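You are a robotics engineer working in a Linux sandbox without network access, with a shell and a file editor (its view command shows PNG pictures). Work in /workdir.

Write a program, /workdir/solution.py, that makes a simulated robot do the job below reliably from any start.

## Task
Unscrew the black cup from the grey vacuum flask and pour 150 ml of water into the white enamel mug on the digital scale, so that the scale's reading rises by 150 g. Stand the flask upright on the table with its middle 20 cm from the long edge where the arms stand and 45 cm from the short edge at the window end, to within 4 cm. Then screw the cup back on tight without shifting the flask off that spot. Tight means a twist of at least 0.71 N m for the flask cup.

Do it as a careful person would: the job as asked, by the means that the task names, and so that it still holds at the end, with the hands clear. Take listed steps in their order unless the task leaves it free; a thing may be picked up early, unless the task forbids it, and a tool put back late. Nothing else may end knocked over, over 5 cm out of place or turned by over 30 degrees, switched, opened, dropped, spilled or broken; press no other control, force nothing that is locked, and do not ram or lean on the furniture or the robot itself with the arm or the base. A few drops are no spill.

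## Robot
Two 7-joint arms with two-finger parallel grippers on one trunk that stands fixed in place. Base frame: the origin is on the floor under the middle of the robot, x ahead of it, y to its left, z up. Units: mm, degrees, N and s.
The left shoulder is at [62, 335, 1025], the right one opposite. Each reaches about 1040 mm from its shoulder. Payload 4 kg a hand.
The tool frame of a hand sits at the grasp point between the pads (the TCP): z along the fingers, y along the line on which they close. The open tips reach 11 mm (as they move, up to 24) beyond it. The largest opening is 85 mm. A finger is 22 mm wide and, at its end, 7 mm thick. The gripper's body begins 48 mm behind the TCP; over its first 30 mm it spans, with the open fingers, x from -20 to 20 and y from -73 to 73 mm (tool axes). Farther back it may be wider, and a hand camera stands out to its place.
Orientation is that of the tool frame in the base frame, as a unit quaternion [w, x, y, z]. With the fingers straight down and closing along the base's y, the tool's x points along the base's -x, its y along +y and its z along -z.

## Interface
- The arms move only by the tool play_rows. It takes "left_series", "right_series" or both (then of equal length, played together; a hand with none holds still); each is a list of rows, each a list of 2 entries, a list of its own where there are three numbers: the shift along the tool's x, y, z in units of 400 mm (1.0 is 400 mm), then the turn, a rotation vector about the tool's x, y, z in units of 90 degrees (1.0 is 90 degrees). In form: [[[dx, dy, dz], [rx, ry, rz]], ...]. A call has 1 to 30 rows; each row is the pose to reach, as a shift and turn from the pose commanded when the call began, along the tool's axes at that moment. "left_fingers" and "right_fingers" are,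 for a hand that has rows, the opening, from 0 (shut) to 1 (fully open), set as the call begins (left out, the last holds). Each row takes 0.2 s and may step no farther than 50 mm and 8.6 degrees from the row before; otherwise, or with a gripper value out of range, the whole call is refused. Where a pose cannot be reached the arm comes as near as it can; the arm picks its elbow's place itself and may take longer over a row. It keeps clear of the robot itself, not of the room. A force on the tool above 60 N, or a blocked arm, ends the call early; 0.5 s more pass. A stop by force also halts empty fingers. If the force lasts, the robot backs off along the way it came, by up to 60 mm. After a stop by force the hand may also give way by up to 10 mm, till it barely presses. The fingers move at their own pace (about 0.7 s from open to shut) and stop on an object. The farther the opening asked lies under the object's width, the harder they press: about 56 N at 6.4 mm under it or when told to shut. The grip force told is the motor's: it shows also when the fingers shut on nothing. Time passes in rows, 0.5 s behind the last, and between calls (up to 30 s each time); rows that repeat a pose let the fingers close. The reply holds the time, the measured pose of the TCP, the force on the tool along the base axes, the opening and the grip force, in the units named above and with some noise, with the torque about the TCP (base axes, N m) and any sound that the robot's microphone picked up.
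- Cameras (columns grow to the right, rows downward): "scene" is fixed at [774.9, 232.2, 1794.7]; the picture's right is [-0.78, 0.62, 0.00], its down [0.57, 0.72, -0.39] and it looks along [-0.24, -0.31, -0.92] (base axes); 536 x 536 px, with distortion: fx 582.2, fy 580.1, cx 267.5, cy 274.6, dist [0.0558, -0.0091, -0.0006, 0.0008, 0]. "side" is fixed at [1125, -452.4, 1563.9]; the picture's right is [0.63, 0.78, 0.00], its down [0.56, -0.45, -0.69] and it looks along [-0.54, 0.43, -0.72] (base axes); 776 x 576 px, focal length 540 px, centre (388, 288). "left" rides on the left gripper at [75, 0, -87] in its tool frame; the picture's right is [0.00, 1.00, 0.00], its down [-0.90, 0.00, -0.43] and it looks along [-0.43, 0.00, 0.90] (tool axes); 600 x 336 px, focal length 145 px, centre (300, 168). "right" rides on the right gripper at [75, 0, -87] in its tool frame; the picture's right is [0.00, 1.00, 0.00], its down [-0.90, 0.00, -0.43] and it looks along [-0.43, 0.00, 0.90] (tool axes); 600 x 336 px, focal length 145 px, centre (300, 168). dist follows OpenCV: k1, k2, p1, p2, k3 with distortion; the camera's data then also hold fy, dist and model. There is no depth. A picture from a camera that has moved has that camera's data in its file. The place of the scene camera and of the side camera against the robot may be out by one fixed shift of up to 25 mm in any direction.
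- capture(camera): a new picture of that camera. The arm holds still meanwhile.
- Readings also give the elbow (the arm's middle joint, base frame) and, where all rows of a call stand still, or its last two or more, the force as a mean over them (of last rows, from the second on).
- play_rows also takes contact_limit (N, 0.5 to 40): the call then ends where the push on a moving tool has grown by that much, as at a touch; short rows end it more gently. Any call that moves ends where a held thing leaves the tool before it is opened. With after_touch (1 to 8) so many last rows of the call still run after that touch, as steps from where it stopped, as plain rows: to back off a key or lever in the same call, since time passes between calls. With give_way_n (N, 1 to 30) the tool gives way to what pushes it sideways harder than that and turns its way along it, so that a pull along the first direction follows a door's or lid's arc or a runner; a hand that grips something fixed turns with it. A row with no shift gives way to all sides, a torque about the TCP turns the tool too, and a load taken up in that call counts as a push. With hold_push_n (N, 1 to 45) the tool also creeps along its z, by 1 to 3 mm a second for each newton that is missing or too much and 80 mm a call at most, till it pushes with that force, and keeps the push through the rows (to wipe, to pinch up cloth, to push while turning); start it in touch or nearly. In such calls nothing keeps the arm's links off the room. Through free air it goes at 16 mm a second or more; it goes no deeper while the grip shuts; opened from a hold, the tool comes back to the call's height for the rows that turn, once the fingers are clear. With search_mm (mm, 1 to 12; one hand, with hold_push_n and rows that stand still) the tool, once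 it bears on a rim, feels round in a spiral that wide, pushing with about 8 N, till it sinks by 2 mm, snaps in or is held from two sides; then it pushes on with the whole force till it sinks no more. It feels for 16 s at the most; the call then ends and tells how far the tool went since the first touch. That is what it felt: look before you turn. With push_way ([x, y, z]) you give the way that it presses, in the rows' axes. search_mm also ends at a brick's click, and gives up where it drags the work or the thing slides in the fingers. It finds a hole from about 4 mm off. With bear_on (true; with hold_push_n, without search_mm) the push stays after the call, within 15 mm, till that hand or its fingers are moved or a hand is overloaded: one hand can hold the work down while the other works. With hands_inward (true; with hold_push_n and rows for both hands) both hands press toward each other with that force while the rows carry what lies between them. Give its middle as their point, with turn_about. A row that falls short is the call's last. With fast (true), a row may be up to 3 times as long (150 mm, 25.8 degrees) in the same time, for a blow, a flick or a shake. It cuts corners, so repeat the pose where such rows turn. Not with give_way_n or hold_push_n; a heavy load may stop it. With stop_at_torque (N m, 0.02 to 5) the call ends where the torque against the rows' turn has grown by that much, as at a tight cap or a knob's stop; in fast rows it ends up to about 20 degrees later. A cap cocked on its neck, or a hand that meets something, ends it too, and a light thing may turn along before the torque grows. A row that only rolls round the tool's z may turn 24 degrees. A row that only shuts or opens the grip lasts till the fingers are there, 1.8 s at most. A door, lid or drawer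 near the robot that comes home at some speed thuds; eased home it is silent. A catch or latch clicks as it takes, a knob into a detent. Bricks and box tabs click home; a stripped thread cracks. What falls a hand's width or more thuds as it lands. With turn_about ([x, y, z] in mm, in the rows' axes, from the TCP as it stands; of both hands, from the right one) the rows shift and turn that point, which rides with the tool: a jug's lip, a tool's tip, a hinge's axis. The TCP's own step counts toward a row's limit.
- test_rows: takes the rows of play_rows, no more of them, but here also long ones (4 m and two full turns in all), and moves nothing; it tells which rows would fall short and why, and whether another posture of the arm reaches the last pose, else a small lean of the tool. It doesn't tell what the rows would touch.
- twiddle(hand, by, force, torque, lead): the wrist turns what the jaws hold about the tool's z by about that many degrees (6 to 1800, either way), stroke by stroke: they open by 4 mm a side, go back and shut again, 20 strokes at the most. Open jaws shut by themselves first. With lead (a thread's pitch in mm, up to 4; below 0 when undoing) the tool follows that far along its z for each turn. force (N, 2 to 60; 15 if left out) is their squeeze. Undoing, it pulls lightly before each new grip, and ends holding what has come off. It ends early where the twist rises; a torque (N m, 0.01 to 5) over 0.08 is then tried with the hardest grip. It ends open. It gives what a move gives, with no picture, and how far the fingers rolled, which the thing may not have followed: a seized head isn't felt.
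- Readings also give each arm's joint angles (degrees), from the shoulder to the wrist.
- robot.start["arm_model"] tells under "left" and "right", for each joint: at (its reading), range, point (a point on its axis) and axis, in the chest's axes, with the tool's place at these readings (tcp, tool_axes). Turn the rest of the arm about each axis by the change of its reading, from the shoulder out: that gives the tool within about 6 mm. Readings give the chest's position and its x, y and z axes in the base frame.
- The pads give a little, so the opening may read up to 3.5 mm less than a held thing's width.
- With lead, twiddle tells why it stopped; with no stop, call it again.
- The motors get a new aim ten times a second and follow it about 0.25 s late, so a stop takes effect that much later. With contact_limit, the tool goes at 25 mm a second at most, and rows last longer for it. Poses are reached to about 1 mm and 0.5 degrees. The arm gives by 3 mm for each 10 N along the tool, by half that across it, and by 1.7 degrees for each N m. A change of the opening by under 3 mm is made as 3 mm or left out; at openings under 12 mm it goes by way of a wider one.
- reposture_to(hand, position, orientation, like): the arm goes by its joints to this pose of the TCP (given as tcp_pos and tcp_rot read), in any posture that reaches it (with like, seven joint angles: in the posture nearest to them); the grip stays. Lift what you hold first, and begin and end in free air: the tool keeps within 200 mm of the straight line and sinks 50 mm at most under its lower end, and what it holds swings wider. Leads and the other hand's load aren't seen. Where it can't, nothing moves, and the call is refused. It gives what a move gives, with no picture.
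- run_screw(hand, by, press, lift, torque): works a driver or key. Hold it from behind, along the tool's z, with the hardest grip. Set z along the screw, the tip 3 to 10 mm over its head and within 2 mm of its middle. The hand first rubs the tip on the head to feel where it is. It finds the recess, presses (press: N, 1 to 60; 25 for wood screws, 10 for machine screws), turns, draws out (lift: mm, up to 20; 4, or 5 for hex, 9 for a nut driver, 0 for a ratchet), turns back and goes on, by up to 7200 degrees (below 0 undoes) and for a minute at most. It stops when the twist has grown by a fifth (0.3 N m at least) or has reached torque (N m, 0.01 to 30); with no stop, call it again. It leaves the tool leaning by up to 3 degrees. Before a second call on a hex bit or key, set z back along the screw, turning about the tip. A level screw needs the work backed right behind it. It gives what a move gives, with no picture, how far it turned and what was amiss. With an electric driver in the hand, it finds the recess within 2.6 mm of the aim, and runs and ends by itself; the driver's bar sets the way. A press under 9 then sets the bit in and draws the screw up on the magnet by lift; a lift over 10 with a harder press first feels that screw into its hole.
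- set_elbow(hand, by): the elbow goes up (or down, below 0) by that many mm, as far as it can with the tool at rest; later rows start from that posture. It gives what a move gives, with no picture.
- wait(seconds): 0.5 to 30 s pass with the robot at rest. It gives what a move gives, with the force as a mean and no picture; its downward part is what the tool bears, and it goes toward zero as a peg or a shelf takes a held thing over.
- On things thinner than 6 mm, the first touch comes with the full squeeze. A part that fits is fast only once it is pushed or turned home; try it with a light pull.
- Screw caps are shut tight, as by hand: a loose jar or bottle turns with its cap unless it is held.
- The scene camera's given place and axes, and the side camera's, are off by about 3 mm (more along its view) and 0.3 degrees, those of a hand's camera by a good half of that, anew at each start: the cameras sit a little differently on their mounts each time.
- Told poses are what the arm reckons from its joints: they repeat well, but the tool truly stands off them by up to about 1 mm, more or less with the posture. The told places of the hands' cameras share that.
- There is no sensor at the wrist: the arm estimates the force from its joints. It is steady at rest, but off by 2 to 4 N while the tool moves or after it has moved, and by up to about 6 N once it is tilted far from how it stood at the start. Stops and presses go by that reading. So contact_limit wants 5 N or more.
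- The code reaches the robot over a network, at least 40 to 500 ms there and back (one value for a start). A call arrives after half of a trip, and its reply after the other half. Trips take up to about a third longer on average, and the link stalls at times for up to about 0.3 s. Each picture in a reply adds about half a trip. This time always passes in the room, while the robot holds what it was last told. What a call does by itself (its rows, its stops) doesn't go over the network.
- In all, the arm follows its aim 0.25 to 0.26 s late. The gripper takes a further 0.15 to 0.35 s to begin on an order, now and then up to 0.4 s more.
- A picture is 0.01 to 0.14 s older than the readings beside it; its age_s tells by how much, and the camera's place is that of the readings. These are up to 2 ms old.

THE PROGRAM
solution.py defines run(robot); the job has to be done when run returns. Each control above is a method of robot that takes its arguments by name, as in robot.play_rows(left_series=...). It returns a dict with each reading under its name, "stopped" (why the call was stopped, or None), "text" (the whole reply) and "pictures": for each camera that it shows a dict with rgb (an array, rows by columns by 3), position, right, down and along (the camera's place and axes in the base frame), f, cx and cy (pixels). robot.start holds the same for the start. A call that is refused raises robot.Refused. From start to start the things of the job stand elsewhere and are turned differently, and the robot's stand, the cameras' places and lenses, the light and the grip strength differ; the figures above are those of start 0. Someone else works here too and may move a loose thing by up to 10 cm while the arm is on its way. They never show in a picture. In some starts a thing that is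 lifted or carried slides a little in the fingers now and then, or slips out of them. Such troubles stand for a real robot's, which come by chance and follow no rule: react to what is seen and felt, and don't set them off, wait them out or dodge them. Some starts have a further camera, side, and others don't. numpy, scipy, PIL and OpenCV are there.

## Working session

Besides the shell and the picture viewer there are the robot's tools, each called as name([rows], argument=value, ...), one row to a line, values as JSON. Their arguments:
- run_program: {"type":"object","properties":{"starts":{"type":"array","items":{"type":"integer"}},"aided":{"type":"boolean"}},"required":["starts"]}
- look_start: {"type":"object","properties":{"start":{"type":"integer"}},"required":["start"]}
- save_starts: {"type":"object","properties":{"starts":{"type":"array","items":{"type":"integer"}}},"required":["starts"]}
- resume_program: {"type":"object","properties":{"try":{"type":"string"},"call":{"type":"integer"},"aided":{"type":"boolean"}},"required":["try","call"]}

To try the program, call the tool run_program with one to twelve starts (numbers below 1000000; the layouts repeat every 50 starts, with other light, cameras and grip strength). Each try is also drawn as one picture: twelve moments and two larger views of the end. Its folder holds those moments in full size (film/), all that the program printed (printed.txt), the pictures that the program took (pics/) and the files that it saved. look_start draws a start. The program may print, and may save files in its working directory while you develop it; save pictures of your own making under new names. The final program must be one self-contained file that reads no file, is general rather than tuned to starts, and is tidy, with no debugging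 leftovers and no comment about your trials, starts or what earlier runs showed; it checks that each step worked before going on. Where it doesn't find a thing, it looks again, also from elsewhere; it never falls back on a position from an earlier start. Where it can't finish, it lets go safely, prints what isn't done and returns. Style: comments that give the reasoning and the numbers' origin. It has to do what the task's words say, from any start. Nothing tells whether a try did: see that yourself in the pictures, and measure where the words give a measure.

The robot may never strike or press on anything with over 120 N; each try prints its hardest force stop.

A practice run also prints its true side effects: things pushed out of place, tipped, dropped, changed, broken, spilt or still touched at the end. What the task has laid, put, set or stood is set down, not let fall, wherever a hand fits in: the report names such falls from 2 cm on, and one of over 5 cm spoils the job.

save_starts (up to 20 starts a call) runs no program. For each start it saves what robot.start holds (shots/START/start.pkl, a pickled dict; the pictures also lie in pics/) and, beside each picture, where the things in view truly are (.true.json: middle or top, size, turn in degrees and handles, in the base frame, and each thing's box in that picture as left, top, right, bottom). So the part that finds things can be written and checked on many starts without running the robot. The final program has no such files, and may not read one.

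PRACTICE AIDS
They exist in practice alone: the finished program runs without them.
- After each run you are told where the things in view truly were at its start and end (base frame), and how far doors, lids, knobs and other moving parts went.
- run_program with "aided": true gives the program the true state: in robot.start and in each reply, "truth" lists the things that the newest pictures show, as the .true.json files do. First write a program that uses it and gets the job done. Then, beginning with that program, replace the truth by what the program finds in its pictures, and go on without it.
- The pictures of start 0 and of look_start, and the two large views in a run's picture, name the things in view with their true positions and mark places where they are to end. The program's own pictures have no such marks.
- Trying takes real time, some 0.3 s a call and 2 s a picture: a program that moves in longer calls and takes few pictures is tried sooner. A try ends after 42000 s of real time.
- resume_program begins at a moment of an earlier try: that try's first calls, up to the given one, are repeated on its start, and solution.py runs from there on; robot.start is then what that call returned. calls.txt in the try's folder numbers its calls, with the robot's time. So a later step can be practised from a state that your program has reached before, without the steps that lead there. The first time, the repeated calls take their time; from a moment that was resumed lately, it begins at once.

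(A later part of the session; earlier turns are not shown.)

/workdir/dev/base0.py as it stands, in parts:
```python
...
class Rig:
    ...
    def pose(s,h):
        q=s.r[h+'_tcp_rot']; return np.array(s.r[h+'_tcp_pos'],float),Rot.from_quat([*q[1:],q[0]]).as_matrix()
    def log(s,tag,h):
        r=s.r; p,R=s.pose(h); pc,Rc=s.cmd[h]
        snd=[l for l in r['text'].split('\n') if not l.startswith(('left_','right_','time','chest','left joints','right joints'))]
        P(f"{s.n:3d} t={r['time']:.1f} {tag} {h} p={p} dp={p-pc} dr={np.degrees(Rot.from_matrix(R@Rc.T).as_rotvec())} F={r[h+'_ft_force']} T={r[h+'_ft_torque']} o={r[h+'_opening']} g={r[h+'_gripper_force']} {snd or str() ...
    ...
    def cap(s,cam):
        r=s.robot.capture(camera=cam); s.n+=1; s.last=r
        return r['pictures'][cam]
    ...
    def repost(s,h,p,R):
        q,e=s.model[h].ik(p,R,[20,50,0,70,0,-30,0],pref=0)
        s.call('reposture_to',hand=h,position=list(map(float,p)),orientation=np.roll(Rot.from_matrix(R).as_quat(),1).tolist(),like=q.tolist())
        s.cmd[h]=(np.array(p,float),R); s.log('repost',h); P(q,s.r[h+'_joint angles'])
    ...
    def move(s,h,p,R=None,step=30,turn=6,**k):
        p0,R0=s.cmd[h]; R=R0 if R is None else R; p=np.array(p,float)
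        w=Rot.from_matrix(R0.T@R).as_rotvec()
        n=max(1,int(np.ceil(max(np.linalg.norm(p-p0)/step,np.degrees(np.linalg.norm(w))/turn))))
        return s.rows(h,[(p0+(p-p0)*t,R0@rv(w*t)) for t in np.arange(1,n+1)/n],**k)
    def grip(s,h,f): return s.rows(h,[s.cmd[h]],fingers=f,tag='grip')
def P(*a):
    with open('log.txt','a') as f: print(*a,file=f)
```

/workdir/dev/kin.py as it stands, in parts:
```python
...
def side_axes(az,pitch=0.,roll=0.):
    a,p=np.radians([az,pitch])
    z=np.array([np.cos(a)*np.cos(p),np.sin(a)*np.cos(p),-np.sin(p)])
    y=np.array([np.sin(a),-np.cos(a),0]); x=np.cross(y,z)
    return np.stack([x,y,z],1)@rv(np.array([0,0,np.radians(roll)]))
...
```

```bash
cd /workdir && cat > dev/tl.py <<'E'
import re,sys
for s in (1,6,7,12,14,22):
    L=open(f'runs/008_start{s}/log.txt').read().split('SEE seat-5')[1].split('\n'); out=[];cur=''
    for l in L:
        m=re.search(r't=\S+ (\S*) +(left|right) .*dr=\[(.*?)\] F=\[(.*?)\] T=\[(.*?)\] o=(\S+) g=(\S+)(.*)',l)
        if m:
            tz=m[5].split(',')[2]; dr=m[3].split()[2]
            if m[2]=='left' and m[1] in('turn','more'): cur=f"{m[1][0]}{'!' if m[8].strip() else ''} L{tz}"
            elif m[2]=='right' and cur: cur+=f" R{tz}/{float(dr):.1f}"
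            elif m[2]=='right': out.append(f"[{tz}/{float(dr):.1f}]")
        m=re.search(r'SEE (screw|end).*y(\S+) t.*\[(.*)\] y(\S+) t',l)
        if m: out.append(f"{cur} f{m[2]} rel{(int(m[4])-int(m[2]))%360} z{m[3].split(',')[2][2:-2]};"); cur=''
    print(s,' '.join(out))
E
python3 dev/tl.py; grep -B3 -A3 "SEE carried" runs/008_start12/log.txt | head -8 | cut -c1-220; for s in 1 4 6 7 12 14 22; do grep -m1 "SEE pre0" runs/008_start$s/log.txt; done; ls runs/008_start1
```

```text
1 [ 0.18/-0.4] t! L -0.06 R 0.02/-0.3 f-109 rel358 z87; [ -0.04/0.1] t! L -0.03 R -0.18/-0.2 f-109 rel298 z85; [ -0.12/-0.4] t! L -0.05 R -0.07/-0.3 f-109 rel238 z85; [ -0.06/-0.2] t! L -0.19 R -0.06/-0.2 f-109 rel177 z84; [ 0.09/-0.3] t! L -0.05 R 0.02/-0.3 f-109 rel117 z83; [ -0.11/-0.2] t! L -0.21 R -0.07/-0.3 f-109 rel58 z83; [ 0.05/-0.2] t! L 0.08 R -0.04/-0.8 f-110 rel14 z82; m! L 0.83 R -0.59/-2.6 f-112 rel14 z82; m! L 0.77 R -0.55/-2.5 f-111 rel9 z82; m! L 0.73 R -0.69/-3.2 f-112 rel7 z82; m! L 1.09 R -1.17/-3.7 f-113 rel4 z82; [ 0.33/-1.4] [ 0.28/-1.3]  f-110 rel3 z82;
6 [ -0.12/-0.0] t L 0.18 R -0.12/0.1 f96 rel307 z86; [ -0.53/-0.1] t L 0.04 R -0.47/-0.3 f96 rel247 z85; [ -0.25/-0.3] t L 0.36 R -0.58/-0.2 f96 rel187 z84; [ -0.6/-0.1] t L 0.26 R -0.51/-0.2 f96 rel128 z83; [ -0.27/-0.1] t L 0.15 R -0.45/-0.1 f96 rel68 z83; [ -0.43/-0.0] t! L -0.31 R 0.45/0.0 f96 rel15 z82; m L -0.17 R -0.33/-2.5 f94 rel15 z82; m L 1.34 R -0.94/-3.8 f92 rel14 z82; [ 0.7/-1.9] t! L -0.04 R -0.16/-4.7 f89 rel6 z82; m L 2.54 R -2.35/-6.6 f87 rel7 z82; [ -0.3/-5.3] [ -0.49/-5.4]  f88 rel7 z82;
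7 [ -0.03/-0.3] t L -0.53 R -0.13/-0.3 f19 rel358 z88; [ -0.07/0.7] t L -0.12 R -0.17/-0.5 f19 rel300 z85; [ -0.02/-0.4] t L -0.37 R -0.13/-0.4 f19 rel240 z85; [ 0.04/-0.2] t L -0.13 R -0.13/-0.4 f19 rel179 z84; [ -0.32/-0.3] t L -0.28 R -0.22/-0.3 f19 rel120 z83; [ -0.24/-0.3] t L -0.44 R -0.37/-0.4 f19 rel60 z83; [ -0.32/-0.2] t! L -0.55 R 0.47/-0.2 f19 rel15 z82; m L -0.11 R -0.5/-2.5 f17 rel15 z82; m L 0.73 R -1.06/-3.0 f16 rel12 z82; m L 0.76 R -1.1/-3.2 f16 rel8 z82; m L 0.83 R -1.2/-3.6 f16 rel5 z82; [ 0.24/-1.6] t! L -0.35 R 0.3/-2.0 f17 rel4 z82; m L -0.03 R 0.18/-3.8 f16 rel3 z82; m L 0.98 R -1.37/-4.7 f15 rel1 z82; [ -0.02/-2.7] [ 0.08/-2.7]  f17 rel0 z82;
12 [ 0.54/-0.1] t! L -0.18 R 0.67/-0.3 f1 rel359 z85; [ 0.8/-0.2] t! L -0.19 R 0.75/-0.3 f1 rel299 z85; [ 0.67/-0.1] t! L -0.29 R 0.78/-0.2 f1 rel238 z84; [ 0.6/-0.1] t! L -0.03 R 0.74/-0.1 f1 rel220 z84; m! L 0.24 R 0.62/-0.2 f1 rel216 z84; m! L 0.38 R 0.71/-0.3 f0 rel213 z84; m! L 0.29 R 0.56/-0.3 f0 rel209 z84; m! L 0.14 R 0.68/-0.2 f1 rel204 z84; m! L 0.24 R 0.84/-0.4 f0 rel201 z84; m! L 0.17 R 0.94/-0.3 f1 rel196 z83; m! L 0.09 R 0.8/-0.2 f1 rel192 z83; m! L -0.14 R 0.68/-0.2 f1 rel188 z83; m! L -0.19 R 0.78/-0.3 f0 rel185 z83; m! L 0.06 R 0.69/-0.3 f0 rel181 z83; m! L -0.15 R 0.69/-0.3 f0 rel177 z83; [ 0.66/-0.2] t! L -0.02 R 0.59/-0.3 f0 rel118 z83; [ 0.57/-0.2] t! L -0.1 R 0.86/-0.6 f-1 rel73 z82; m! L 0.97 R 0.13/-2.6 f-3 rel73 z82; m! L 0.73 R 0.19/-2.6 f-5 rel71 z82; m! L 0.79 R -0.17/-2.7 f-8 rel70 z82; m! L 0.94 R 0.0/-3.0 f-9 rel68 z82; [ -0.03/-1.2] t! L 0.33 R 0.75/-3.7 f-11 rel58 z82; m! L 0.61 R 0.64/-5.3 f-13 rel58 z82; m! L 2.4 R -1.36/-6.5 f-16 rel58 z82; [ 0.8/-3.9] [ 0.65/-4.1]  f-14 rel58 z82;
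14 [ -0.16/0.4] t! L -0.29 R 0.16/0.3 f67 rel2 z85; [ -0.18/0.1] t! L -0.37 R -0.09/-0.1 f67 rel301 z85; [ 0.06/0.0] t! L -0.29 R 0.12/-0.1 f67 rel241 z84; [ 0.08/0.0] t! L -0.22 R 0.1/0.1 f67 rel181 z83; [ 0.05/-0.0] t! L -0.51 R 0.04/0.1 f68 rel120 z83; [ 0.28/0.1] t! L -0.81 R 0.78/0.4 f69 rel82 z82; m! L 0.22 R -0.37/-1.5 f67 rel82 z82; m! L 0.57 R -0.59/-1.9 f67 rel78 z82; m! L 0.76 R -1.05/-2.4 f66 rel75 z82; [ 0.06/-0.4] [ 0.25/-0.5]  f68 rel74 z82;
22 [ -0.38/-0.1] t L 0.09 R -0.53/-0.2 f-83 rel358 z85; [ -0.46/0.1] t L 0.08 R -0.32/-0.2 f-83 rel298 z85; [ -0.42/-0.1] t L 0.07 R -0.6/-0.2 f-83 rel238 z84; [ -0.58/-0.1] t L 0.15 R -0.56/-0.2 f-83 rel178 z83; [ -0.41/0.0] t L 0.09 R -0.33/-0.1 f-83 rel119 z83; [ -0.59/-0.1] t! L 0.15 R -0.85/-1.1 f-84 rel64 z82; m L 0.99 R -1.91/-3.2 f-86 rel64 z82; [ -0.49/-2.3] [ -0.47/-2.2]  f-85 rel64 z82;
 15 t=29.1 lift right p=[ 976.  -123.1  869.8] dp=[ -4.    0.9 -25.2] dr=[0.04 1.6  0.08] F=[3.3, -2.4, -4.1] T=[0.24, -0.51, 0.61] o=74.0 g=59.2 
   SEE lifted wall 36 flask [975.0, -123.0, 877.0] y6 t1; k cup [977.0, -124.0, 983.0] y6 t1;
 17 t=32.5 carry right p=[ 832.1 -132.4  905. ] dp=[ 2.1 -2.4 10. ] dr=[-0.11 -1.01 -0.1 ] F=[7.9, -2.4, 3.2] T=[0.16, -0.63, 0.83] o=73.6 g=58.9 
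   SEE carried wall 43 flask [841.0, -123.0, 877.0] y4 t2; k cup [837.0, -124.0, 983.0] y4 t2;
 19 t=35.9 down right p=[ 833.7 -132.1  903.7] dp=[ 3.7 -2.1 39.7] dr=[ 1.72 -2.45  0.08] F=[4.1, -1.7, -4.0] T=[0.19, -0.06, 0.93] o=73.6 g=58.7 ['stops so far: 1', 'stopped in row 8 (right hand): the arm was blocked; t
   SEE down wall 49 flask [842.0, -123.0, 877.0] y4 t1; k cup [840.0, -123.0, 982.0] y4 t1;
 21 t=37.7 grip right p=[ 832.6 -132.4  903.8] dp=[-1.1 -0.3  0.1] dr=[0. 0. 0.] F=[2.6, -1.6, 0.2] T=[0.09, -0.23, 0.57] o=84.8 g=0.0 ['stops so far: 1']
--
   SEE pre0 wall 25 flask [732.0, -201.0, 876.0] y-115 t0; k cup [732.0, -201.0, 982.0] y-115 t0;
   SEE pre0 wall 31 flask [788.0, -190.0, 876.0] y10 t0; k cup [788.0, -190.0, 982.0] y10 t0;
   SEE pre0 wall 25 flask [739.0, -291.0, 876.0] y95 t0; k cup [739.0, -291.0, 982.0] y95 t0;
   SEE pre0 wall 29 flask [909.0, -118.0, 876.0] y14 t0; k cup [909.0, -118.0, 982.0] y14 t0;
   SEE pre0 wall 29 flask [980.0, -124.0, 876.0] y6 t0; k cup [980.0, -124.0, 982.0] y6 t0;
   SEE pre0 wall 30 flask [641.0, -88.0, 876.0] y60 t0; k cup [641.0, -88.0, 982.0] y60 t0;
   SEE pre0 wall 28 flask [951.0, -204.0, 876.0] y-82 t0; k cup [951.0, -204.0, 982.0] y-82 t0;
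calls.txt
film
film.png
log.txt
meta.jsonl
pics
printed.txt
solution.py
```

```bash
cd /workdir && sed -n 7,26p runs/008_start12/log.txt | cut -c1-420 | sed 's/F=.*g=/g=/'; grep -h "stop" runs/008_start*/log.txt | sed 's/.*g=[0-9.]* //' | sed 's/[0-9.]\+/N/g' | sort | uniq -c | sort -rn | cut -c1-300
```

```text
  5 t=18.9 pre170 right p=[ 860.3 -244.5  949.6] dp=[ 0.51 -0.29 -0.4 ] dr=[-0.07 -0.03  0.15] g=0.0 
   SEE pre170 wall 21 flask [980.0, -124.0, 876.0] y6 t0; k cup [980.0, -124.0, 982.0] y6 t0;
  7 t=21.1 pre75 right p=[ 926.8 -177.4  870.3] dp=[-0.17 -0.37  0.3 ] dr=[-0.07 -0.03  0.15] g=0.0 
   SEE pre75 wall 24 flask [980.0, -124.0, 876.0] y6 t0; k cup [980.0, -124.0, 982.0] y6 t0;
  9 t=22.9 pre35 right p=[ 955.4 -149.1  870.5] dp=[ 0.15 -0.35  0.5 ] dr=[-0.18  0.01  0.05] g=0.0 
   SEE pre35 wall 26 flask [980.0, -124.0, 876.0] y6 t0; k cup [980.0, -124.0, 982.0] y6 t0;
 11 t=24.8 pre0 right p=[ 979.8 -124.6  869.7] dp=[-0.2 -0.6 -0.3] dr=[-0.18  0.01  0.05] g=0.0 
   SEE pre0 wall 29 flask [980.0, -124.0, 876.0] y6 t0; k cup [980.0, -124.0, 982.0] y6 t0;
 13 t=27.1 grip right p=[ 979.8 -124.1  869.5] dp=[-0.2 -0.1 -0.5] dr=[ 0.   -0.    0.08] g=58.9 
   SEE gripped wall 33 flask [979.0, -123.0, 877.0] y6 t0; k cup [979.0, -123.0, 982.0] y6 t0;
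 15 t=29.1 lift right p=[ 976.  -123.1  869.8] dp=[ -4.    0.9 -25.2] dr=[0.04 1.6  0.08] g=59.2 
   SEE lifted wall 36 flask [975.0, -123.0, 877.0] y6 t1; k cup [977.0, -124.0, 983.0] y6 t1;
 17 t=32.5 carry right p=[ 832.1 -132.4  905. ] dp=[ 2.1 -2.4 10. ] dr=[-0.11 -1.01 -0.1 ] g=58.9 
   SEE carried wall 43 flask [841.0, -123.0, 877.0] y4 t2; k cup [837.0, -124.0, 983.0] y4 t2;
 19 t=35.9 down right p=[ 833.7 -132.1  903.7] dp=[ 3.7 -2.1 39.7] dr=[ 1.72 -2.45  0.08] g=58.7 ['stops so far: 1', 'stopped in row 8 (right hand): the arm was blocked; the commanded pose is now the measured one']
   SEE down wall 49 flask [842.0, -123.0, 877.0] y4 t1; k cup [840.0, -123.0, 982.0] y4 t1;
 21 t=37.7 grip right p=[ 832.6 -132.4  903.8] dp=[-1.1 -0.3  0.1] dr=[0. 0. 0.] g=0.0 ['stops so far: 1']
   SEE stood wall 53 flask [844.0, -122.0, 876.0] y3 t0; k cup [844.0, -122.0, 982.0] y3 t0;
 23 t=39.3  right p=[ 843.5 -122.4  869.6] dp=[-0.5 -0.4 -0.4] dr=[-0.08 -0.03  0.07] g=0.1 ['stops so far: 1']
 24 t=41.5 grip right p=[ 843.8 -122.6  869.6] dp=[-0.2 -0.6 -0.4] dr=[-0.21  0.09 -0.  ] g=58.8 ['stops so far: 1']
    251 ['the right forearm leant on something, up to N N', 'hardest press of base, trunk or arm so far: N N', 'stops so far: N']
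    223 ['stops so far: N']
    205 ['hardest press of base, trunk or arm so far: N N', 'stops so far: N']
     68 ['left hand out of reach, approached as far as the arm can: row N (row N: joint N at its end (N is at the shoulder); short by N mm and N degrees)', 'hardest press of base, trunk or arm so far: N N', 'stops so far: N']
     59 ['the right forearm leant on something, up to N N', 'hardest press of base, trunk or arm so far: N N', 'stops so far: N', 'stopped in row N (right hand): the arm was blocked (forearm on something outside); the commanded pose is now the measured one']
     22 ['left hand out of reach, approached as far as the arm can: row N (row N: joint N at its end (N is at the shoulder); short by N mm and N degrees)', 'the right forearm leant on something, up to N N', 'hardest press of base, trunk or arm so far: N N', 'stops so far: N']
     16 ['stopped in row N (left hand): the torque grew by the amount asked; the commanded pose is now the measured one']
     13 ['left hand out of reach, approached as far as the arm can: row N (row N: joint N, N at its end (N is at the shoulder); short by N mm and N degrees)', 'hardest press of base, trunk or arm so far: N N', 'stops so far: N']
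     10 ['the right forearm leant on something, up to N N', 'hardest press of base, trunk or arm so far: N N', 'stops so far: N', 'stopped in row N (left hand): the torque grew by the amount asked; the commanded pose is now the measured one']
     10 ['stops so far: N', 'stopped in row N (left hand): the torque grew by the amount asked; the commanded pose is now the measured one']
      9 ['the right forearm leant on something, up to N N', 'hardest press of base, trunk or arm so far: N N', 'stops so far: N', 'stopped in row N (right hand): the arm was blocked (hand on the other arm); the commanded pose is now the measured one']
      6 ['the right forearm leant on something, up to N N', 'hardest press of base, trunk or arm so far: N N', 'stops so far: N', 'stopped in row N (left hand): the held thing left the tool; the commanded pose is now the measured one']
      4 ['hardest press of base, trunk or arm so far: N N', 'stops so far: N', 'stopped in row N (left hand): the held thing left the tool; the commanded pose is now the measured one']
      2 ['the right wrist leant on something, up to N N', 'hardest press of base, trunk or arm so far: N N', 'stops so far: N']
      2 ['the right forearm leant on something, up to N N', 'stops so far: N', 'stopped in row N (right hand): the arm was blocked; the commanded pose is now the measured one']
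      2 ['the right forearm leant on something, up to N N', 'heard: thud', 'hardest press of base, trunk or arm so far: N N', 'stops so far: N']
      2 ['the right forearm leant on something, up to N N', 'hardest press of base, trunk or arm so far: N N', 'stops so far: N', 'stopped in row N (right hand): the arm was blocked; the commanded pose is now the measured one']
      2 ['stops so far: N', 'stopped in row N (left hand): the arm was blocked; the commanded pose is now the measured one']
      2 ['left hand out of reach, approached as far as the arm can: row N (row N: joint N at its end (N is at the shoulder); short by N mm and N degrees)', 'the right wrist leant on something, up to N N', 'hardest press of base, trunk or arm so far: N N', 'stops so far: N']
      2 ['heard: thud', 'hardest press of base, trunk or arm so far: N N', 'stops so far: N']
      2 ['hardest press of base, trunk or arm so far: N N', 'stops so far: N, the hardest at N N']
      2 ['hardest press of base, trunk or arm so far: N N', 'stops so far: N', 'stopped in row N (left hand): the torque grew by the amount asked; the commanded pose is now the measured one']
      1 ['the right wrist leant on something, up to N N', 'hardest press of base, trunk or arm so far: N N', 'stops so far: N', 'stopped in row N (right hand): the arm was blocked; the commanded pose is now the measured one']
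      1 ['the right forearm leant on something, up to N N', 'stops so far: N', 'stopped in row N (right hand): the arm was blocked (forearm on something outside); the commanded pose is now the measured one']
      1 ['stops so far: N', 'stopped in row N (right hand): the arm was blocked; the commanded pose is now the measured one']
      1 ['left hand out of reach, approached as far as the arm can: row N (row N: joint N at its end (N is at the shoulder); short by N mm and N degrees)', 'the right forearm leant on something, up to N N', 'hardest press of base, trunk or arm so far: N N', 'stops so far: N', 'stopped in row N (righ
      1 ['hardest press of base, trunk or arm so far: N N', 'stops so far: N, the hardest at N N', 'stopped in row N (left hand): the force on the tool passed its limit at N N (the readings are from after the stop) (hand on the other arm); the commanded pose is now the measured one']
```

```bash
cd /workdir && cat > dev/e6.py <<'E'
def run(robot):
    r=robot.wait(seconds=.5)
    def show(r): print(r['time'],r['right_tcp_pos'],r['right_joint angles'],r['right_ft_force'],r['right_opening'],r['right_gripper_force'],[l for l in r['text'].split('\n') if not l.startswith(('left','right_','time','chest','right joints'))])
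    show(r)
    show(robot.play_rows(right_series=[[[25/400*k/4,0,0],[0,0,0]] for k in (1,2,3,4)]))
    show(robot.wait(seconds=1)); show(robot.wait(seconds=1))
    print(robot.test_rows(right_series=[[[0,0,.2],[0,0,0]]]))
    print(robot.test_rows(right_series=[[[0,0,-.2],[0,0,0]]]))
E
cp dev/e6.py solution.py
```

```text
(no output)
```

resume_program(try="008_start12", call=14)

```text
start 12: the program ran to its end; ended at 35 s after 6 calls; force stops 0; side effects: flask is still touched; picture: runs/009_start12/film.png
truly, at the start (base frame, mm): vacuum flask middle [980.0, -124.0, 876.0], turned 6.0 degrees; enamel mug middle [918.0, 55.0, 808.0], turned -90.0 degrees; work table front top [860.0, -50.0, 750.0], turned -90.0 degrees
truly, at the end (base frame, mm): vacuum flask middle [975.0, -122.0, 877.0], turned 6.0 degrees; enamel mug middle [918.0, 55.0, 808.0], turned -90.0 degrees; work table front top [860.0, -50.0, 750.0], turned -90.0 degrees; flask cup middle [978.0, -123.0, 983.0], turned 6.0 degrees; counting tub middle [1100.0, -250.0, 775.0], turned -87.0 degrees; digital scale middle [900.0, 70.0, 759.0], turned -90.0 degrees; digital scale tare button middle [814.0, 15.0, 769.0], slid to -0.0 (shut 0.0, open 2.0); rag middle [939.0, -380.0, 751.0], its own corners [[886.0, -307.0, 751.0], [895.0, -456.0, 751.0], [899.0, -459.0, 753.0], [886.0, -310.0, 753.0]], 53% lying open; spare strip middle [1264.0, -243.0, 755.0], turned -88.0 degrees; top-up tub middle [1270.0, -250.0, 775.0], turned -92.0 degrees; marker pen middle [775.0, -370.0, 759.0], turned -70.0 degrees; spare strip middle [1274.0, -258.0, 755.0], turned -87.0 degrees; reject tub middle [1100.0, -435.0, 775.0], turned -94.0 degrees; spare strip middle [1284.0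, -256.0, 755.0], turned -90.0 degrees; spare strip middle [1294.0, -257.0, 755.0], turned -87.0 degrees; heaped strip middle [1032.0, 223.0, 755.0], turned 1.0 degrees
truly, parts that move: digital scale tare button slides from 0 (shut) to 2 (open) mm: -0 at the start, -0 to -0 on the way, -0 at the end
28.8 [979.7, -124.2, 869.1] [-10.5, 101.1, -75.8, 24.0, -32.4, 34.7, 118.5] [3.7, -3.7, 0.9] 74.0 59.1 []
30.4 [976.0, -122.9, 869.8] [-11.7, 100.4, -75.4, 27.1, -32.4, 32.6, 117.5] [3.4, -0.9, -2.8] 74.0 59.4 []
32.2 [976.0, -123.1, 869.9] [-11.7, 100.4, -75.5, 27.0, -32.4, 32.7, 117.5] [3.3, -0.8, -2.9] 74.0 58.9 []
34.0 [976.0, -123.1, 869.9] [-11.7, 100.4, -75.5, 27.0, -32.4, 32.7, 117.5] [3.4, -0.9, -2.9] 74.0 58.9 []
{'stopped': None, 'text': 'right hand would fall short: row 1 (row 1: joint 4 at its end (1 is at the shoulder); short by 47.0 mm and 0.0 degrees; no clear posture reaches the last pose from here)', 'right hand would fall short': 'row 1 (row 1: joint 4 at its end (1 is at the shoulder); short by 47.0 mm and 0.0 degrees; no clear posture reaches the last pose from here)', 'pictures': {}}
{'stopped': None, 'text': 'every row is in reach', 'every row is in reach': '', 'pictures': {}}
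```

```bash
cd /workdir && cat > dev/e7.py <<'E'
import json
def run(robot):
    g=Rig(robot); K={t['name']:t for t in robot.start['truth']}; t0=time.time()
    def see(cam,tag):
        g.cap(cam); T={t['name']:t for t in g.last['truth'] if t['name'] in('vacuum flask','flask cup','enamel mug','digital scale')}; K.update(T)
        with open('meta.jsonl','a') as f: f.write(json.dumps(dict(cam=cam,tag=tag,truth=T,**{k:g.r[k] for k in g.r if k.endswith(('tcp_pos','tcp_rot','opening'))}))+'\n')
    xy=lambda n:np.array(K[n]['centre'][:2])
    C=np.array(K['work table front']['top'][:2])+[-160,-500]
    J=lambda tag:P('J',tag,g.r['right_joint angles'],g.pose('right')[0],round(g.pose('right')[0][2]-g.cmd['right'][0][2],1),g.r['right_ft_force'][2])
    g.repost('right',[470,-400,1150],side_axes(10,40)); g.repost('left',[470,150,1150],side_axes(-20,40))
    see('right','survey'); see('left','survey')
    g.repost('right',[540,-400,1090],side_axes(20,10)); g.repost('left',[540,200,1090],side_axes(-30,10))
    see('right','ready'); see('left','ready')
    F=xy('vacuum flask'); R=side_axes(20 if F[0]>880 else 45,0); p=np.r_[F,870]
    for back,up in ((170,80),(90,10),(0,0)):
        g.move('right',p-back*R[:,2]+up*Z,R,step=30 if back>50 else 15,tag=f'pre{back}'); see('right',f'pre{back}')
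    g.grip('right',0); see('right','gripped'); J('grip')
    g.move('right',p+25*Z,step=8,tag='lift'); see('right','lifted'); J('lift')
    g.move('right',np.r_[C+[130,420],895],side_axes(45),step=15,tag='carry'); see('right','carried'); J('carry')
    g.move('right',np.r_[C+[130,420],1010],step=15,tag='up'); see('right','carried'); J('up')
    for az in (5,-15,45):
        for x in range(880,1010,20):
            g.move('right',[x,-30,1010],side_axes(az),step=15,turn=4,tag='out'); J(f'az{az}')
            if g.pose('right')[0][2]<1000 or 'reach' in g.r['text']: break
        see('right','carried')
        if g.r['stopped']: return
E
cat dev/kin.py dev/base0.py dev/e7.py > solution.py
```

```text
(no output)
```

run_program(starts=[11,62,24,25,8,30,66,84], aided=true)

```text
start 11: the program ran to its end; ended at 56 s after 28 calls; force stops 0; side effects: flask is still touched; picture: runs/010_start11/film.png
truly, at the start (base frame, mm): vacuum flask middle [801.0, -163.0, 876.0], turned 55.0 degrees; enamel mug middle [918.0, 105.0, 808.0], turned -90.0 degrees; work table front top [860.0, 0.0, 750.0], turned -90.0 degrees
truly, at the end (base frame, mm): vacuum flask middle [889.0, -34.0, 880.0], turned 5.0 degrees; enamel mug middle [918.0, 105.0, 808.0], turned -90.0 degrees; work table front top [860.0, 0.0, 750.0], turned -90.0 degrees; flask cup middle [903.0, -25.0, 984.0], turned 5.0 degrees; digital scale tare button middle [814.0, 65.0, 769.0], slid to -0.0 (shut 0.0, open 2.0); digital scale middle [900.0, 120.0, 759.0], turned -90.0 degrees; counting tub middle [1100.0, -200.0, 775.0], turned -87.0 degrees; rag middle [939.0, -330.0, 751.0], its own corners [[886.0, -257.0, 751.0], [895.0, -406.0, 751.0], [899.0, -409.0, 753.0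], [886.0, -260.0, 753.0]], 53% lying open; marker pen middle [775.0, -320.0, 759.0], turned -70.0 degrees; heaped strip middle [1032.0, 273.0, 755.0], turned 1.0 degrees; heaped strip middle [1028.0, 285.0, 756.0], turned -38.0 degrees; heaped strip middle [1035.0, 282.0, 751.0], turned -60.0 degrees; heaped strip middle [1040.0, 284.0, 753.0], turned -38.0 degrees; heaped strip middle [1031.0, 292.0, 755.0], turned -48.0 degrees; heaped strip middle [1044.0, 289.0, 760.0], turned -53.0 degrees; heaped strip middle [1081.0, 278.0, 756.0], turned -52.0 degrees
truly, parts that move: digital scale tare button slides from 0 (shut) to 2 (open) mm: -0 at the start, -0 to -0 on the way, -0 at the end

start 62: the program ran to its end; ended at 60 s after 27 calls; force stops 0; side effects: flask is still touched; picture: runs/010_start62/film.png
truly, at the start (base frame, mm): vacuum flask middle [980.0, -124.0, 876.0], turned 6.0 degrees; enamel mug middle [918.0, 55.0, 808.0], turned -90.0 degrees; work table front top [860.0, -50.0, 750.0], turned -90.0 degrees
truly, at the end (base frame, mm): vacuum flask middle [931.0, -34.0, 897.0], turned -12.0 degrees; enamel mug middle [918.0, 60.0, 808.0], turned -90.0 degrees; work table front top [860.0, -50.0, 750.0], turned -90.0 degrees; flask cup middle [940.0, -29.0, 1002.0], turned -12.0 degrees; digital scale middle [900.0, 70.0, 759.0], turned -90.0 degrees; digital scale tare button middle [814.0, 15.0, 769.0], slid to -0.0 (shut 0.0, open 2.0); counting tub middle [1100.0, -250.0, 775.0], turned -87.0 degrees; heaped strip middle [1032.0, 223.0, 755.0], turned 1.0 degrees; heaped strip middle [1028.0, 235.0, 756.0], turned -38.0 degrees; heaped strip middle [1035.0, 232.0, 751.0], turned -60.0 degrees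; heaped strip middle [1040.0, 234.0, 753.0], turned -38.0 degrees; heaped strip middle [1031.0, 242.0, 755.0], turned -48.0 degrees; heaped strip middle [1044.0, 239.0, 760.0], turned -53.0 degrees; heaped strip middle [1081.0, 228.0, 756.0], turned -52.0 degrees; heaped strip middle [1078.0, 243.0, 751.0], turned -12.0 degrees; heaped strip middle [1060.0, 254.0, 754.0], turned -58.0 degrees
truly, parts that move: digital scale tare button slides from 0 (shut) to 2 (open) mm: -0 at the start, -0 to -0 on the way, -0 at the end

start 24: the program ran to its end; ended at 64 s after 29 calls; force stops 0; side effects: flask is still touched; picture: runs/010_start24/film.png
truly, at the start (base frame, mm): vacuum flask middle [695.0, -298.0, 876.0], turned -173.0 degrees; enamel mug middle [818.0, 5.0, 808.0], turned -90.0 degrees; work table front top [760.0, -100.0, 750.0], turned -90.0 degrees; flask cup middle [695.0, -298.0, 982.0], turned -173.0 degrees
truly, at the end (base frame, mm): vacuum flask middle [930.0, -32.0, 894.0], turned 148.0 degrees; enamel mug middle [819.0, 5.0, 808.0], turned -90.0 degrees; work table front top [760.0, -100.0, 750.0], turned -90.0 degrees; flask cup middle [943.0, -28.0, 999.0], turned 148.0 degrees; digital scale middle [800.0, 20.0, 759.0], turned -90.0 degrees; heaped strip middle [932.0, 173.0, 755.0], turned 1.0 degrees; digital scale tare button middle [714.0, -35.0, 769.0], slid to -0.0 (shut 0.0, open 2.0); heaped strip middle [981.0, 178.0, 756.0], turned -52.0 degrees; heaped strip middle [928.0, 185.0, 756.0], turned -38.0 degrees; heaped strip middle [935.0, 182.0, 751.0], turned -60.0 degrees; heaped strip middle [940.0, 184.0, 753.0], turned -38.0 degrees; heaped strip middle [944.0, 189.0, 760.0],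 turned -53.0 degrees; heaped strip middle [931.0, 192.0, 755.0], turned -48.0 degrees; heaped strip middle [978.0, 193.0, 751.0], turned -12.0 degrees; heaped strip middle [960.0, 204.0, 754.0], turned -58.0 degrees; heaped strip middle [969.0, 207.0, 760.0], turned -38.0 degrees
truly, parts that move: digital scale tare button slides from 0 (shut) to 2 (open) mm: -0 at the start, -0 to -0 on the way, -0 at the end

start 25: the program ran to its end; ended at 80 s after 31 calls; force stops 0; side effects: flask is still touched; picture: runs/010_start25/film.png
truly, at the start (base frame, mm): vacuum flask middle [846.0, -271.0, 876.0], turned 174.0 degrees; enamel mug middle [818.0, 5.0, 808.0], turned -90.0 degrees; work table front top [760.0, -100.0, 750.0], turned -90.0 degrees
truly, at the end (base frame, mm): vacuum flask middle [873.0, -33.0, 899.0], turned 173.0 degrees; enamel mug middle [811.0, 11.0, 808.0], turned -91.0 degrees; work table front top [760.0, -100.0, 750.0], turned -90.0 degrees; flask cup middle [886.0, -29.0, 1004.0], turned 173.0 degrees; digital scale middle [800.0, 20.0, 759.0], turned -90.0 degrees; digital scale tare button middle [714.0, -35.0, 769.0], slid to -0.0 (shut 0.0, open 2.0); heaped strip middle [932.0, 173.0, 755.0], turned 1.0 degrees; heaped strip middle [928.0, 185.0, 756.0], turned -38.0 degrees; heaped strip middle [935.0, 182.0, 751.0], turned -60.0 degrees; heaped strip middle [940.0, 184.0, 753.0], turned -38.0 degrees; heaped strip middle [944.0, 189.0, 760.0], turned -53.0 degrees; heaped strip middle [931.0, 192.0, 755.0], turned -48.0 degrees; heaped strip middle [981.0, 178.0, 756.0], turned -52.0 degrees; heaped strip middle [978.0, 193.0, 751.0], turned -12.0 degrees; heaped strip middle [960.0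, 204.0, 754.0], turned -58.0 degrees; heaped strip middle [956.0, 212.0, 761.0], turned -64.0 degrees
truly, parts that move: digital scale tare button slides from 0 (shut) to 2 (open) mm: -0 at the start, -0 to -0 on the way, -0 at the end

start 8: the program ran to its end; ended at 61 s after 28 calls; force stops 0; side effects: flask is still touched; picture: runs/010_start8/film.png
truly, at the start (base frame, mm): vacuum flask middle [869.0, -177.0, 876.0], turned -128.0 degrees; enamel mug middle [818.0, 55.0, 808.0], turned -90.0 degrees; work table front top [760.0, -50.0, 750.0], turned -90.0 degrees
truly, at the end (base frame, mm): vacuum flask middle [896.0, -35.0, 897.0], turned -177.0 degrees; enamel mug middle [818.0, 55.0, 808.0], turned -90.0 degrees; work table front top [760.0, -50.0, 750.0], turned -90.0 degrees; flask cup middle [909.0, -28.0, 1001.0], turned -177.0 degrees; digital scale middle [800.0, 70.0, 759.0], turned -90.0 degrees; digital scale tare button middle [714.0, 15.0, 769.0], slid to -0.0 (shut 0.0, open 2.0); counting tub middle [1000.0, -250.0, 775.0], turned -87.0 degrees; heaped strip middle [932.0, 224.0, 755.0], turned 1.0 degrees; heaped strip middle [928.0, 235.0, 756.0], turned -38.0 degrees; heaped strip middle [935.0, 232.0, 751.0], turned -60.0 degrees; heaped strip middle [940.0, 234.0, 753.0], turned -38.0 degrees; heaped strip middle [981.0, 228.0, 756.0], turned -52.0 degrees; heaped strip middle [944.0, 239.0, 760.0], turned -53.0 degrees; heaped strip middle [931.0, 242.0, 755.0], turned -48.0 degrees; heaped strip middle [978.0, 243.0, 751.0], turned -12.0 degrees; heaped strip middle [960.0, 254.0, 754.0], turned -58.0 degrees
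truly, parts that move: digital scale tare button slides from 0 (shut) to 2 (open) mm: -0 at the start, -0 to -0 on the way, -0 at the end

start 30: the program ran to its end; ended at 59 s after 27 calls; force stops 0; side effects: flask is still touched; picture: runs/010_start30/film.png
truly, at the start (base frame, mm): vacuum flask middle [918.0, -187.0, 876.0], turned -145.0 degrees; enamel mug middle [918.0, 55.0, 808.0], turned -90.0 degrees; work table front top [860.0, -50.0, 750.0], turned -90.0 degrees
truly, at the end (base frame, mm): vacuum flask middle [932.0, -34.0, 897.0], turned -160.0 degrees; enamel mug middle [919.0, 61.0, 808.0], turned -89.0 degrees; work table front top [860.0, -50.0, 750.0], turned -90.0 degrees; flask cup middle [945.0, -29.0, 1001.0], turned -160.0 degrees; digital scale middle [900.0, 70.0, 759.0], turned -90.0 degrees; digital scale tare button middle [814.0, 15.0, 769.0], slid to -0.0 (shut 0.0, open 2.0); counting tub middle [1100.0, -250.0, 775.0], turned -87.0 degrees; heaped strip middle [1032.0, 224.0, 755.0], turned 1.0 degrees; heaped strip middle [1028.0, 235.0, 756.0], turned -38.0 degrees; heaped strip middle [1035.0, 232.0, 751.0], turned -60.0 degrees; heaped strip middle [1040.0, 234.0, 753.0], turned -38.0 degrees; heaped strip middle [1031.0, 242.0, 755.0], turned -48.0 degrees; heaped strip middle [1044.0, 239.0, 760.0], turned -53.0 degrees; heaped strip middle [1081.0, 228.0, 756.0], turned -52.0 degrees; heaped strip middle [1078.0, 243.0, 751.0], turned -12.0 degrees; heaped strip middle [1060.0, 254.0, 754.0], turned -58.0 degrees
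truly, parts that move: digital scale tare button slides from 0 (shut) to 2 (open) mm: -0 at the start, -0 to -0 on the way, -0 at the end

start 66: the program ran to its end; ended at 57 s after 28 calls; force stops 0; side effects: flask is still touched; picture: runs/010_start66/film.png
truly, at the start (base frame, mm): vacuum flask middle [672.0, -79.0, 876.0], turned -66.0 degrees; enamel mug middle [818.0, 55.0, 808.0], turned -90.0 degrees; work table front top [760.0, -50.0, 750.0], turned -90.0 degrees; flask cup middle [672.0, -79.0, 982.0], turned -66.0 degrees
truly, at the end (base frame, mm): vacuum flask middle [884.0, -33.0, 897.0], turned -113.0 degrees; enamel mug middle [818.0, 55.0, 808.0], turned -90.0 degrees; work table front top [760.0, -50.0, 750.0], turned -90.0 degrees; flask cup middle [897.0, -25.0, 1001.0], turned -113.0 degrees; digital scale middle [800.0, 70.0, 759.0], turned -90.0 degrees; digital scale tare button middle [714.0, 15.0, 769.0], slid to -0.0 (shut 0.0, open 2.0); counting tub middle [1000.0, -250.0, 775.0], turned -87.0 degrees; heaped strip middle [932.0, 223.0, 755.0], turned 1.0 degrees; heaped strip middle [928.0, 235.0, 756.0], turned -38.0 degrees; heaped strip middle [935.0, 232.0, 751.0], turned -60.0 degrees; heaped strip middle [940.0, 234.0, 753.0], turned -38.0 degrees; heaped strip middle [944.0, 239.0, 760.0], turned -53.0 degrees; heaped strip middle [981.0, 228.0, 756.0], turned -52.0 degrees; heaped strip middle [931.0, 242.0, 755.0], turned -48.0 degrees; heaped strip middle [978.0, 243.0, 751.0], turned -12.0 degrees; heaped strip middle [960.0, 254.0, 754.0], turned -58.0 degrees
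truly, parts that move: digital scale tare button slides from 0 (shut) to 2 (open) mm: -0 at the start, -0 to -0 on the way, -0 at the end

start 84: the program ran to its end; ended at 59 s after 28 calls; force stops 0; side effects: flask is still touched; picture: runs/010_start84/film.png
truly, at the start (base frame, mm): vacuum flask middle [730.0, -147.0, 876.0], turned 99.0 degrees; enamel mug middle [918.0, 55.0, 808.0], turned -90.0 degrees; work table front top [860.0, -50.0, 750.0], turned -90.0 degrees; flask cup middle [730.0, -147.0, 982.0], turned 99.0 degrees
truly, at the end (base frame, mm): vacuum flask middle [949.0, -33.0, 895.0], turned 57.0 degrees; enamel mug middle [916.0, 58.0, 808.0], turned -93.0 degrees; work table front top [860.0, -50.0, 750.0], turned -90.0 degrees; flask cup middle [950.0, -31.0, 1001.0], turned 57.0 degrees; digital scale middle [900.0, 70.0, 759.0], turned -90.0 degrees; digital scale tare button middle [814.0, 15.0, 769.0], slid to -0.0 (shut 0.0, open 2.0); counting tub middle [1100.0, -250.0, 775.0], turned -87.0 degrees; heaped strip middle [1028.0, 235.0, 756.0], turned -38.0 degrees; heaped strip middle [1040.0, 234.0, 753.0], turned -38.0 degrees; heaped strip middle [1044.0, 239.0, 760.0], turned -53.0 degrees; heaped strip middle [1031.0, 242.0, 755.0], turned -48.0 degrees; heaped strip middle [1081.0, 228.0, 756.0], turned -52.0 degrees; heaped strip middle [1060.0, 254.0, 754.0], turned -58.0 degrees; heaped strip middle [1069.0, 257.0, 760.0], turned -38.0 degrees; heaped strip middle [1056.0, 262.0, 761.0], turned -64.0 degrees; heaped strip middle [1033.0, 267.0, 751.0], turned -21.0 degrees
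truly, parts that move: digital scale tare button slides from 0 (shut) to 2 (open) mm: -0 at the start, -0 to -0 on the way, -0 at the end
```

```bash
cd /workdir && for s in 11 62 24 25 8 30 66 84; do echo == $s; grep -h "^J" runs/010_start$s/log.txt; done
```

```text
== 11
J grip [-13.7, 72.8, -13.4, 84.5, 59.9, -66.9, -12.7] [ 801.  -163.   870.3] 0.3 -3.0
J lift [-13.9, 69.7, -13.8, 86.2, 59.9, -65.9, -13.8] [ 800.6 -163.1  894.1] -0.9 -9.4
J carry [-6.0, 71.9, -16.5, 79.7, 53.2, -59.4, -12.4] [829.8 -80.1 894.7] -0.3 -9.6
J up [-6.6, 58.7, -17.4, 83.2, 54.5, -53.0, -20.5] [ 829.9  -80.1 1010.4] 0.4 -10.9
J az5 [23.7, 60.0, -7.9, 76.6, -28.6, -52.7, 25.8] [ 880.5  -30.5 1009.8] -0.2 -8.5
J az5 [23.2, 61.7, -7.5, 72.2, -28.5, -49.7, 26.5] [ 899.3  -30.4 1008.6] -1.4 -9.4
J az5 [22.8, 64.2, -7.0, 67.2, -28.9, -46.5, 27.6] [919.4 -30.3 999. ] -11.0 -9.5
J az-15 [29.3, 73.3, -4.6, 64.4, -47.2, -52.8, 38.6] [890.2 -35.8 876. ] 0.0 -9.5
== 62
J grip [4.6, 81.4, -10.7, 54.2, 19.5, -44.6, -3.1] [ 979.5 -124.5  869.9] -0.1 2.0
J lift [4.5, 80.2, -10.8, 55.9, 19.3, -43.8, -3.0] [ 976.  -124.7  870.1] -24.9 -1.6
J carry [-8.1, 71.0, -10.6, 79.7, 56.5, -64.3, -17.9] [ 830.  -130.5  894.7] -0.3 -5.7
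J up [-8.8, 58.0, -12.1, 83.5, 58.6, -58.1, -25.8] [ 829.6 -129.5 1009.3] -0.7 -6.8
J az5 [25.3, 59.7, -5.2, 76.7, -29.4, -51.7, 24.1] [ 880.   -29.2 1010.2] 0.2 -4.4
J az5 [24.7, 61.6, -4.7, 72.1, -29.7, -48.6, 25.1] [ 899.6  -29.5 1007. ] -3.0 -5.0
J az5 [24.2, 63.9, -4.2, 66.9, -30.2, -45.3, 26.2] [ 920.3  -30.1 1000. ] -10.0 -4.0
J az5 [24.1, 72.7, -3.0, 61.8, -30.8, -42.4, 26.4] [930.8 -34.  892.3] 0.0 -2.6
== 24
J grip [-31.2, 69.5, -10.1, 99.1, 74.5, -77.7, -8.5] [ 695.  -298.5  870. ] 0.0 -2.7
J lift [-31.4, 66.2, -10.5, 100.8, 74.4, -76.8, -10.1] [ 694.9 -297.9  894.5] -0.5 -9.8
J carry [-19.6, 67.1, -15.9, 100.5, 60.6, -70.7, -4.0] [ 730.3 -181.1  895.1] 0.1 -9.6
J up [-20.6, 52.0, -17.9, 104.3, 60.6, -64.8, -13.9] [ 729.7 -179.8 1010. ] 0.0 -9.7
J az5 [20.4, 60.7, -14.3, 76.6, -27.1, -54.6, 29.7] [ 879.8  -30.6 1009.9] -0.1 -7.4
J az5 [20.2, 62.5, -13.7, 71.7, -27.3, -51.4, 30.6] [ 900.4  -29.6 1009.3] -0.7 -7.3
J az5 [20.0, 64.2, -13.2, 66.8, -27.6, -48.2, 31.6] [ 920.2  -30.4 1010.2] 0.2 -7.2
J az5 [19.9, 67.3, -12.7, 61.5, -28.3, -44.7, 33.0] [939.2 -29.8 991.1] -18.9 -7.7
J az-15 [19.7, 73.8, -13.0, 61.5, -28.1, -44.8, 33.0] [930.5 -33.1 889.2] 0.0 -6.0
== 25
J grip [-20.5, 76.4, -9.3, 68.7, 72.0, -68.0, -29.5] [ 845.6 -271.8  871.1] 1.1 1.0
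J lift [-20.6, 73.6, -9.5, 70.2, 72.2, -67.4, -30.7] [ 846.  -271.1  894.5] -0.5 -8.8
J carry [-18.4, 66.8, -14.3, 100.7, 59.9, -72.0, -4.5] [ 729.9 -179.8  895.1] 0.1 -8.6
J up [-19.4, 51.6, -16.1, 104.3, 60.3, -65.8, -14.8] [ 730.1 -180.2 1010.2] 0.2 -8.6
J az5 [21.0, 60.5, -12.9, 76.5, -27.5, -54.0, 28.8] [ 880.6  -31.1 1009.9] -0.1 -8.7
J az5 [20.8, 62.1, -12.4, 71.9, -27.7, -50.9, 29.8] [ 900.2  -30.6 1010.4] 0.4 -8.4
J az5 [20.7, 64.2, -11.8, 66.9, -28.3, -47.6, 31.1] [ 919.5  -29.6 1006.2] -3.8 -8.5
J az5 [20.5, 67.0, -11.3, 61.6, -29.0, -44.1, 32.4] [939.2 -30.2 992.6] -17.4 -7.2
J az-15 [31.1, 75.0, -12.0, 58.1, -57.9, -63.7, 50.0] [870.6 -33.6 894.5] -115.5 -9.3
J az45 [-3.3, 72.9, -22.5, 68.9, 58.0, -42.4, -21.2] [870.9 -33.8 893.6] -116.4 -8.0
== 8
J grip [-12.2, 77.0, -11.6, 67.5, 64.7, -62.0, -25.7] [ 868.5 -177.9  870.9] 0.9 2.1
J lift [-12.2, 74.3, -11.8, 69.0, 64.8, -61.0, -26.7] [ 869.3 -176.3  894.7] -0.3 -6.7
J carry [-12.4, 66.6, -14.7, 101.7, 53.2, -71.7, -1.5] [ 729.9 -129.6  895.3] 0.3 -6.9
J up [-14.2, 51.6, -17.6, 105.2, 53.4, -63.9, -10.4] [ 730.3 -129.8 1010.5] 0.5 -5.5
J az5 [21.3, 60.4, -12.4, 76.5, -27.6, -53.8, 28.8] [ 880.7  -30.7 1010.3] 0.3 -6.7
J az5 [21.1, 62.1, -11.8, 71.9, -27.8, -50.9, 29.7] [ 900.2  -30.2 1010.3] 0.3 -6.0
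J az5 [20.9, 66.0, -11.3, 66.8, -28.6, -47.1, 31.2] [919.4 -30.3 976. ] -34.0 -4.6
J az-15 [26.2, 72.2, -10.0, 64.9, -43.5, -53.8, 40.5] [894.3 -35.5 891.9] 0.0 -5.5
== 30
J grip [-2.3, 75.0, -11.1, 74.2, 22.9, -57.3, -1.4] [ 917.5 -187.3  870.7] 0.7 4.6
J lift [-2.5, 72.3, -11.4, 75.8, 22.7, -56.0, -1.6] [ 917.  -187.3  891.5] -3.5 -5.3
J carry [-8.3, 71.2, -11.0, 79.7, 56.7, -64.1, -17.8] [ 830.2 -130.3  893.5] -1.5 -5.9
J up [-9.0, 57.9, -12.4, 83.4, 58.8, -57.7, -26.0] [ 830.4 -129.5 1010.6] 0.6 -4.2
J az5 [25.3, 59.7, -5.1, 76.6, -29.7, -51.7, 24.1] [ 880.1  -30.1 1010.2] 0.2 -6.2
J az5 [24.8, 61.5, -4.7, 72.0, -30.1, -48.6, 25.2] [ 899.3  -29.3 1008.3] -1.7 -5.2
J az5 [24.3, 63.9, -4.2, 66.9, -30.6, -45.4, 26.4] [ 919.9  -29.8 1000.6] -9.4 -6.1
J az5 [24.1, 73.1, -2.9, 61.8, -30.3, -43.2, 25.9] [930.7 -34.8 890.6] 0.0 -2.8
== 66
J grip [-8.7, 70.3, -17.9, 110.7, 46.3, -77.8, 11.6] [672.4 -79.2 869.9] -0.1 0.5
J lift [-9.1, 66.8, -18.8, 112.5, 45.5, -76.4, 10.7] [671.6 -78.8 895.1] 0.1 -6.5
J carry [-13.2, 67.2, -15.8, 101.4, 53.7, -71.3, -0.9] [ 730.  -130.2  894.2] -0.8 -6.3
J up [-15.0, 52.1, -18.8, 105.2, 53.7, -63.6, -9.8] [ 730.  -130.5 1009.6] -0.4 -7.2
J az5 [20.8, 60.4, -13.4, 76.6, -27.4, -54.1, 29.3] [ 880.3  -30.  1011.7] 1.7 -6.3
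J az5 [20.5, 62.3, -12.9, 71.9, -27.3, -51.2, 30.0] [ 900.2  -30.4 1009.8] -0.2 -7.2
J az5 [20.4, 66.1, -12.3, 67.1, -28.0, -47.6, 31.4] [918.3 -30.5 975.1] -34.9 -4.6
J az-15 [28.7, 73.1, -10.0, 62.5, -50.6, -57.7, 45.0] [884.9 -35.2 893.9] 0.0 -6.2
== 84
J grip [-14.7, 70.2, -14.8, 99.8, 56.1, -72.5, -0.7] [ 729.9 -147.   869.6] -0.4 1.7
J lift [-15.1, 66.7, -15.5, 101.4, 55.9, -71.2, -2.0] [ 729.9 -147.3  896.8] 1.8 1.7
J carry [-10.5, 71.3, -15.1, 79.9, 58.5, -61.4, -15.9] [ 829.  -129.7  896.4] 1.4 1.0
J up [-11.5, 58.6, -16.8, 83.4, 60.4, -55.3, -24.1] [ 829.6 -130.5 1009.7] -0.3 -7.1
J az5 [23.1, 59.9, -9.1, 76.7, -28.4, -53.0, 26.4] [ 880.1  -29.9 1011.3] 1.3 -5.5
J az5 [22.7, 61.7, -8.6, 72.0, -28.5, -50.0, 27.3] [ 899.8  -29.6 1010.6] 0.6 -5.4
J az5 [22.4, 63.8, -8.1, 66.8, -29.0, -46.6, 28.5] [ 920.4  -29.5 1008.1] -1.9 -5.8
J az5 [22.0, 65.9, -7.6, 61.7, -29.8, -43.3, 29.8] [ 939.6  -30.1 1004.8] -5.2 -4.1
J az5 [22.1, 72.6, -6.3, 55.7, -30.9, -39.8, 30.6] [955.7 -31.2 934.1] 0.0 -3.5
```

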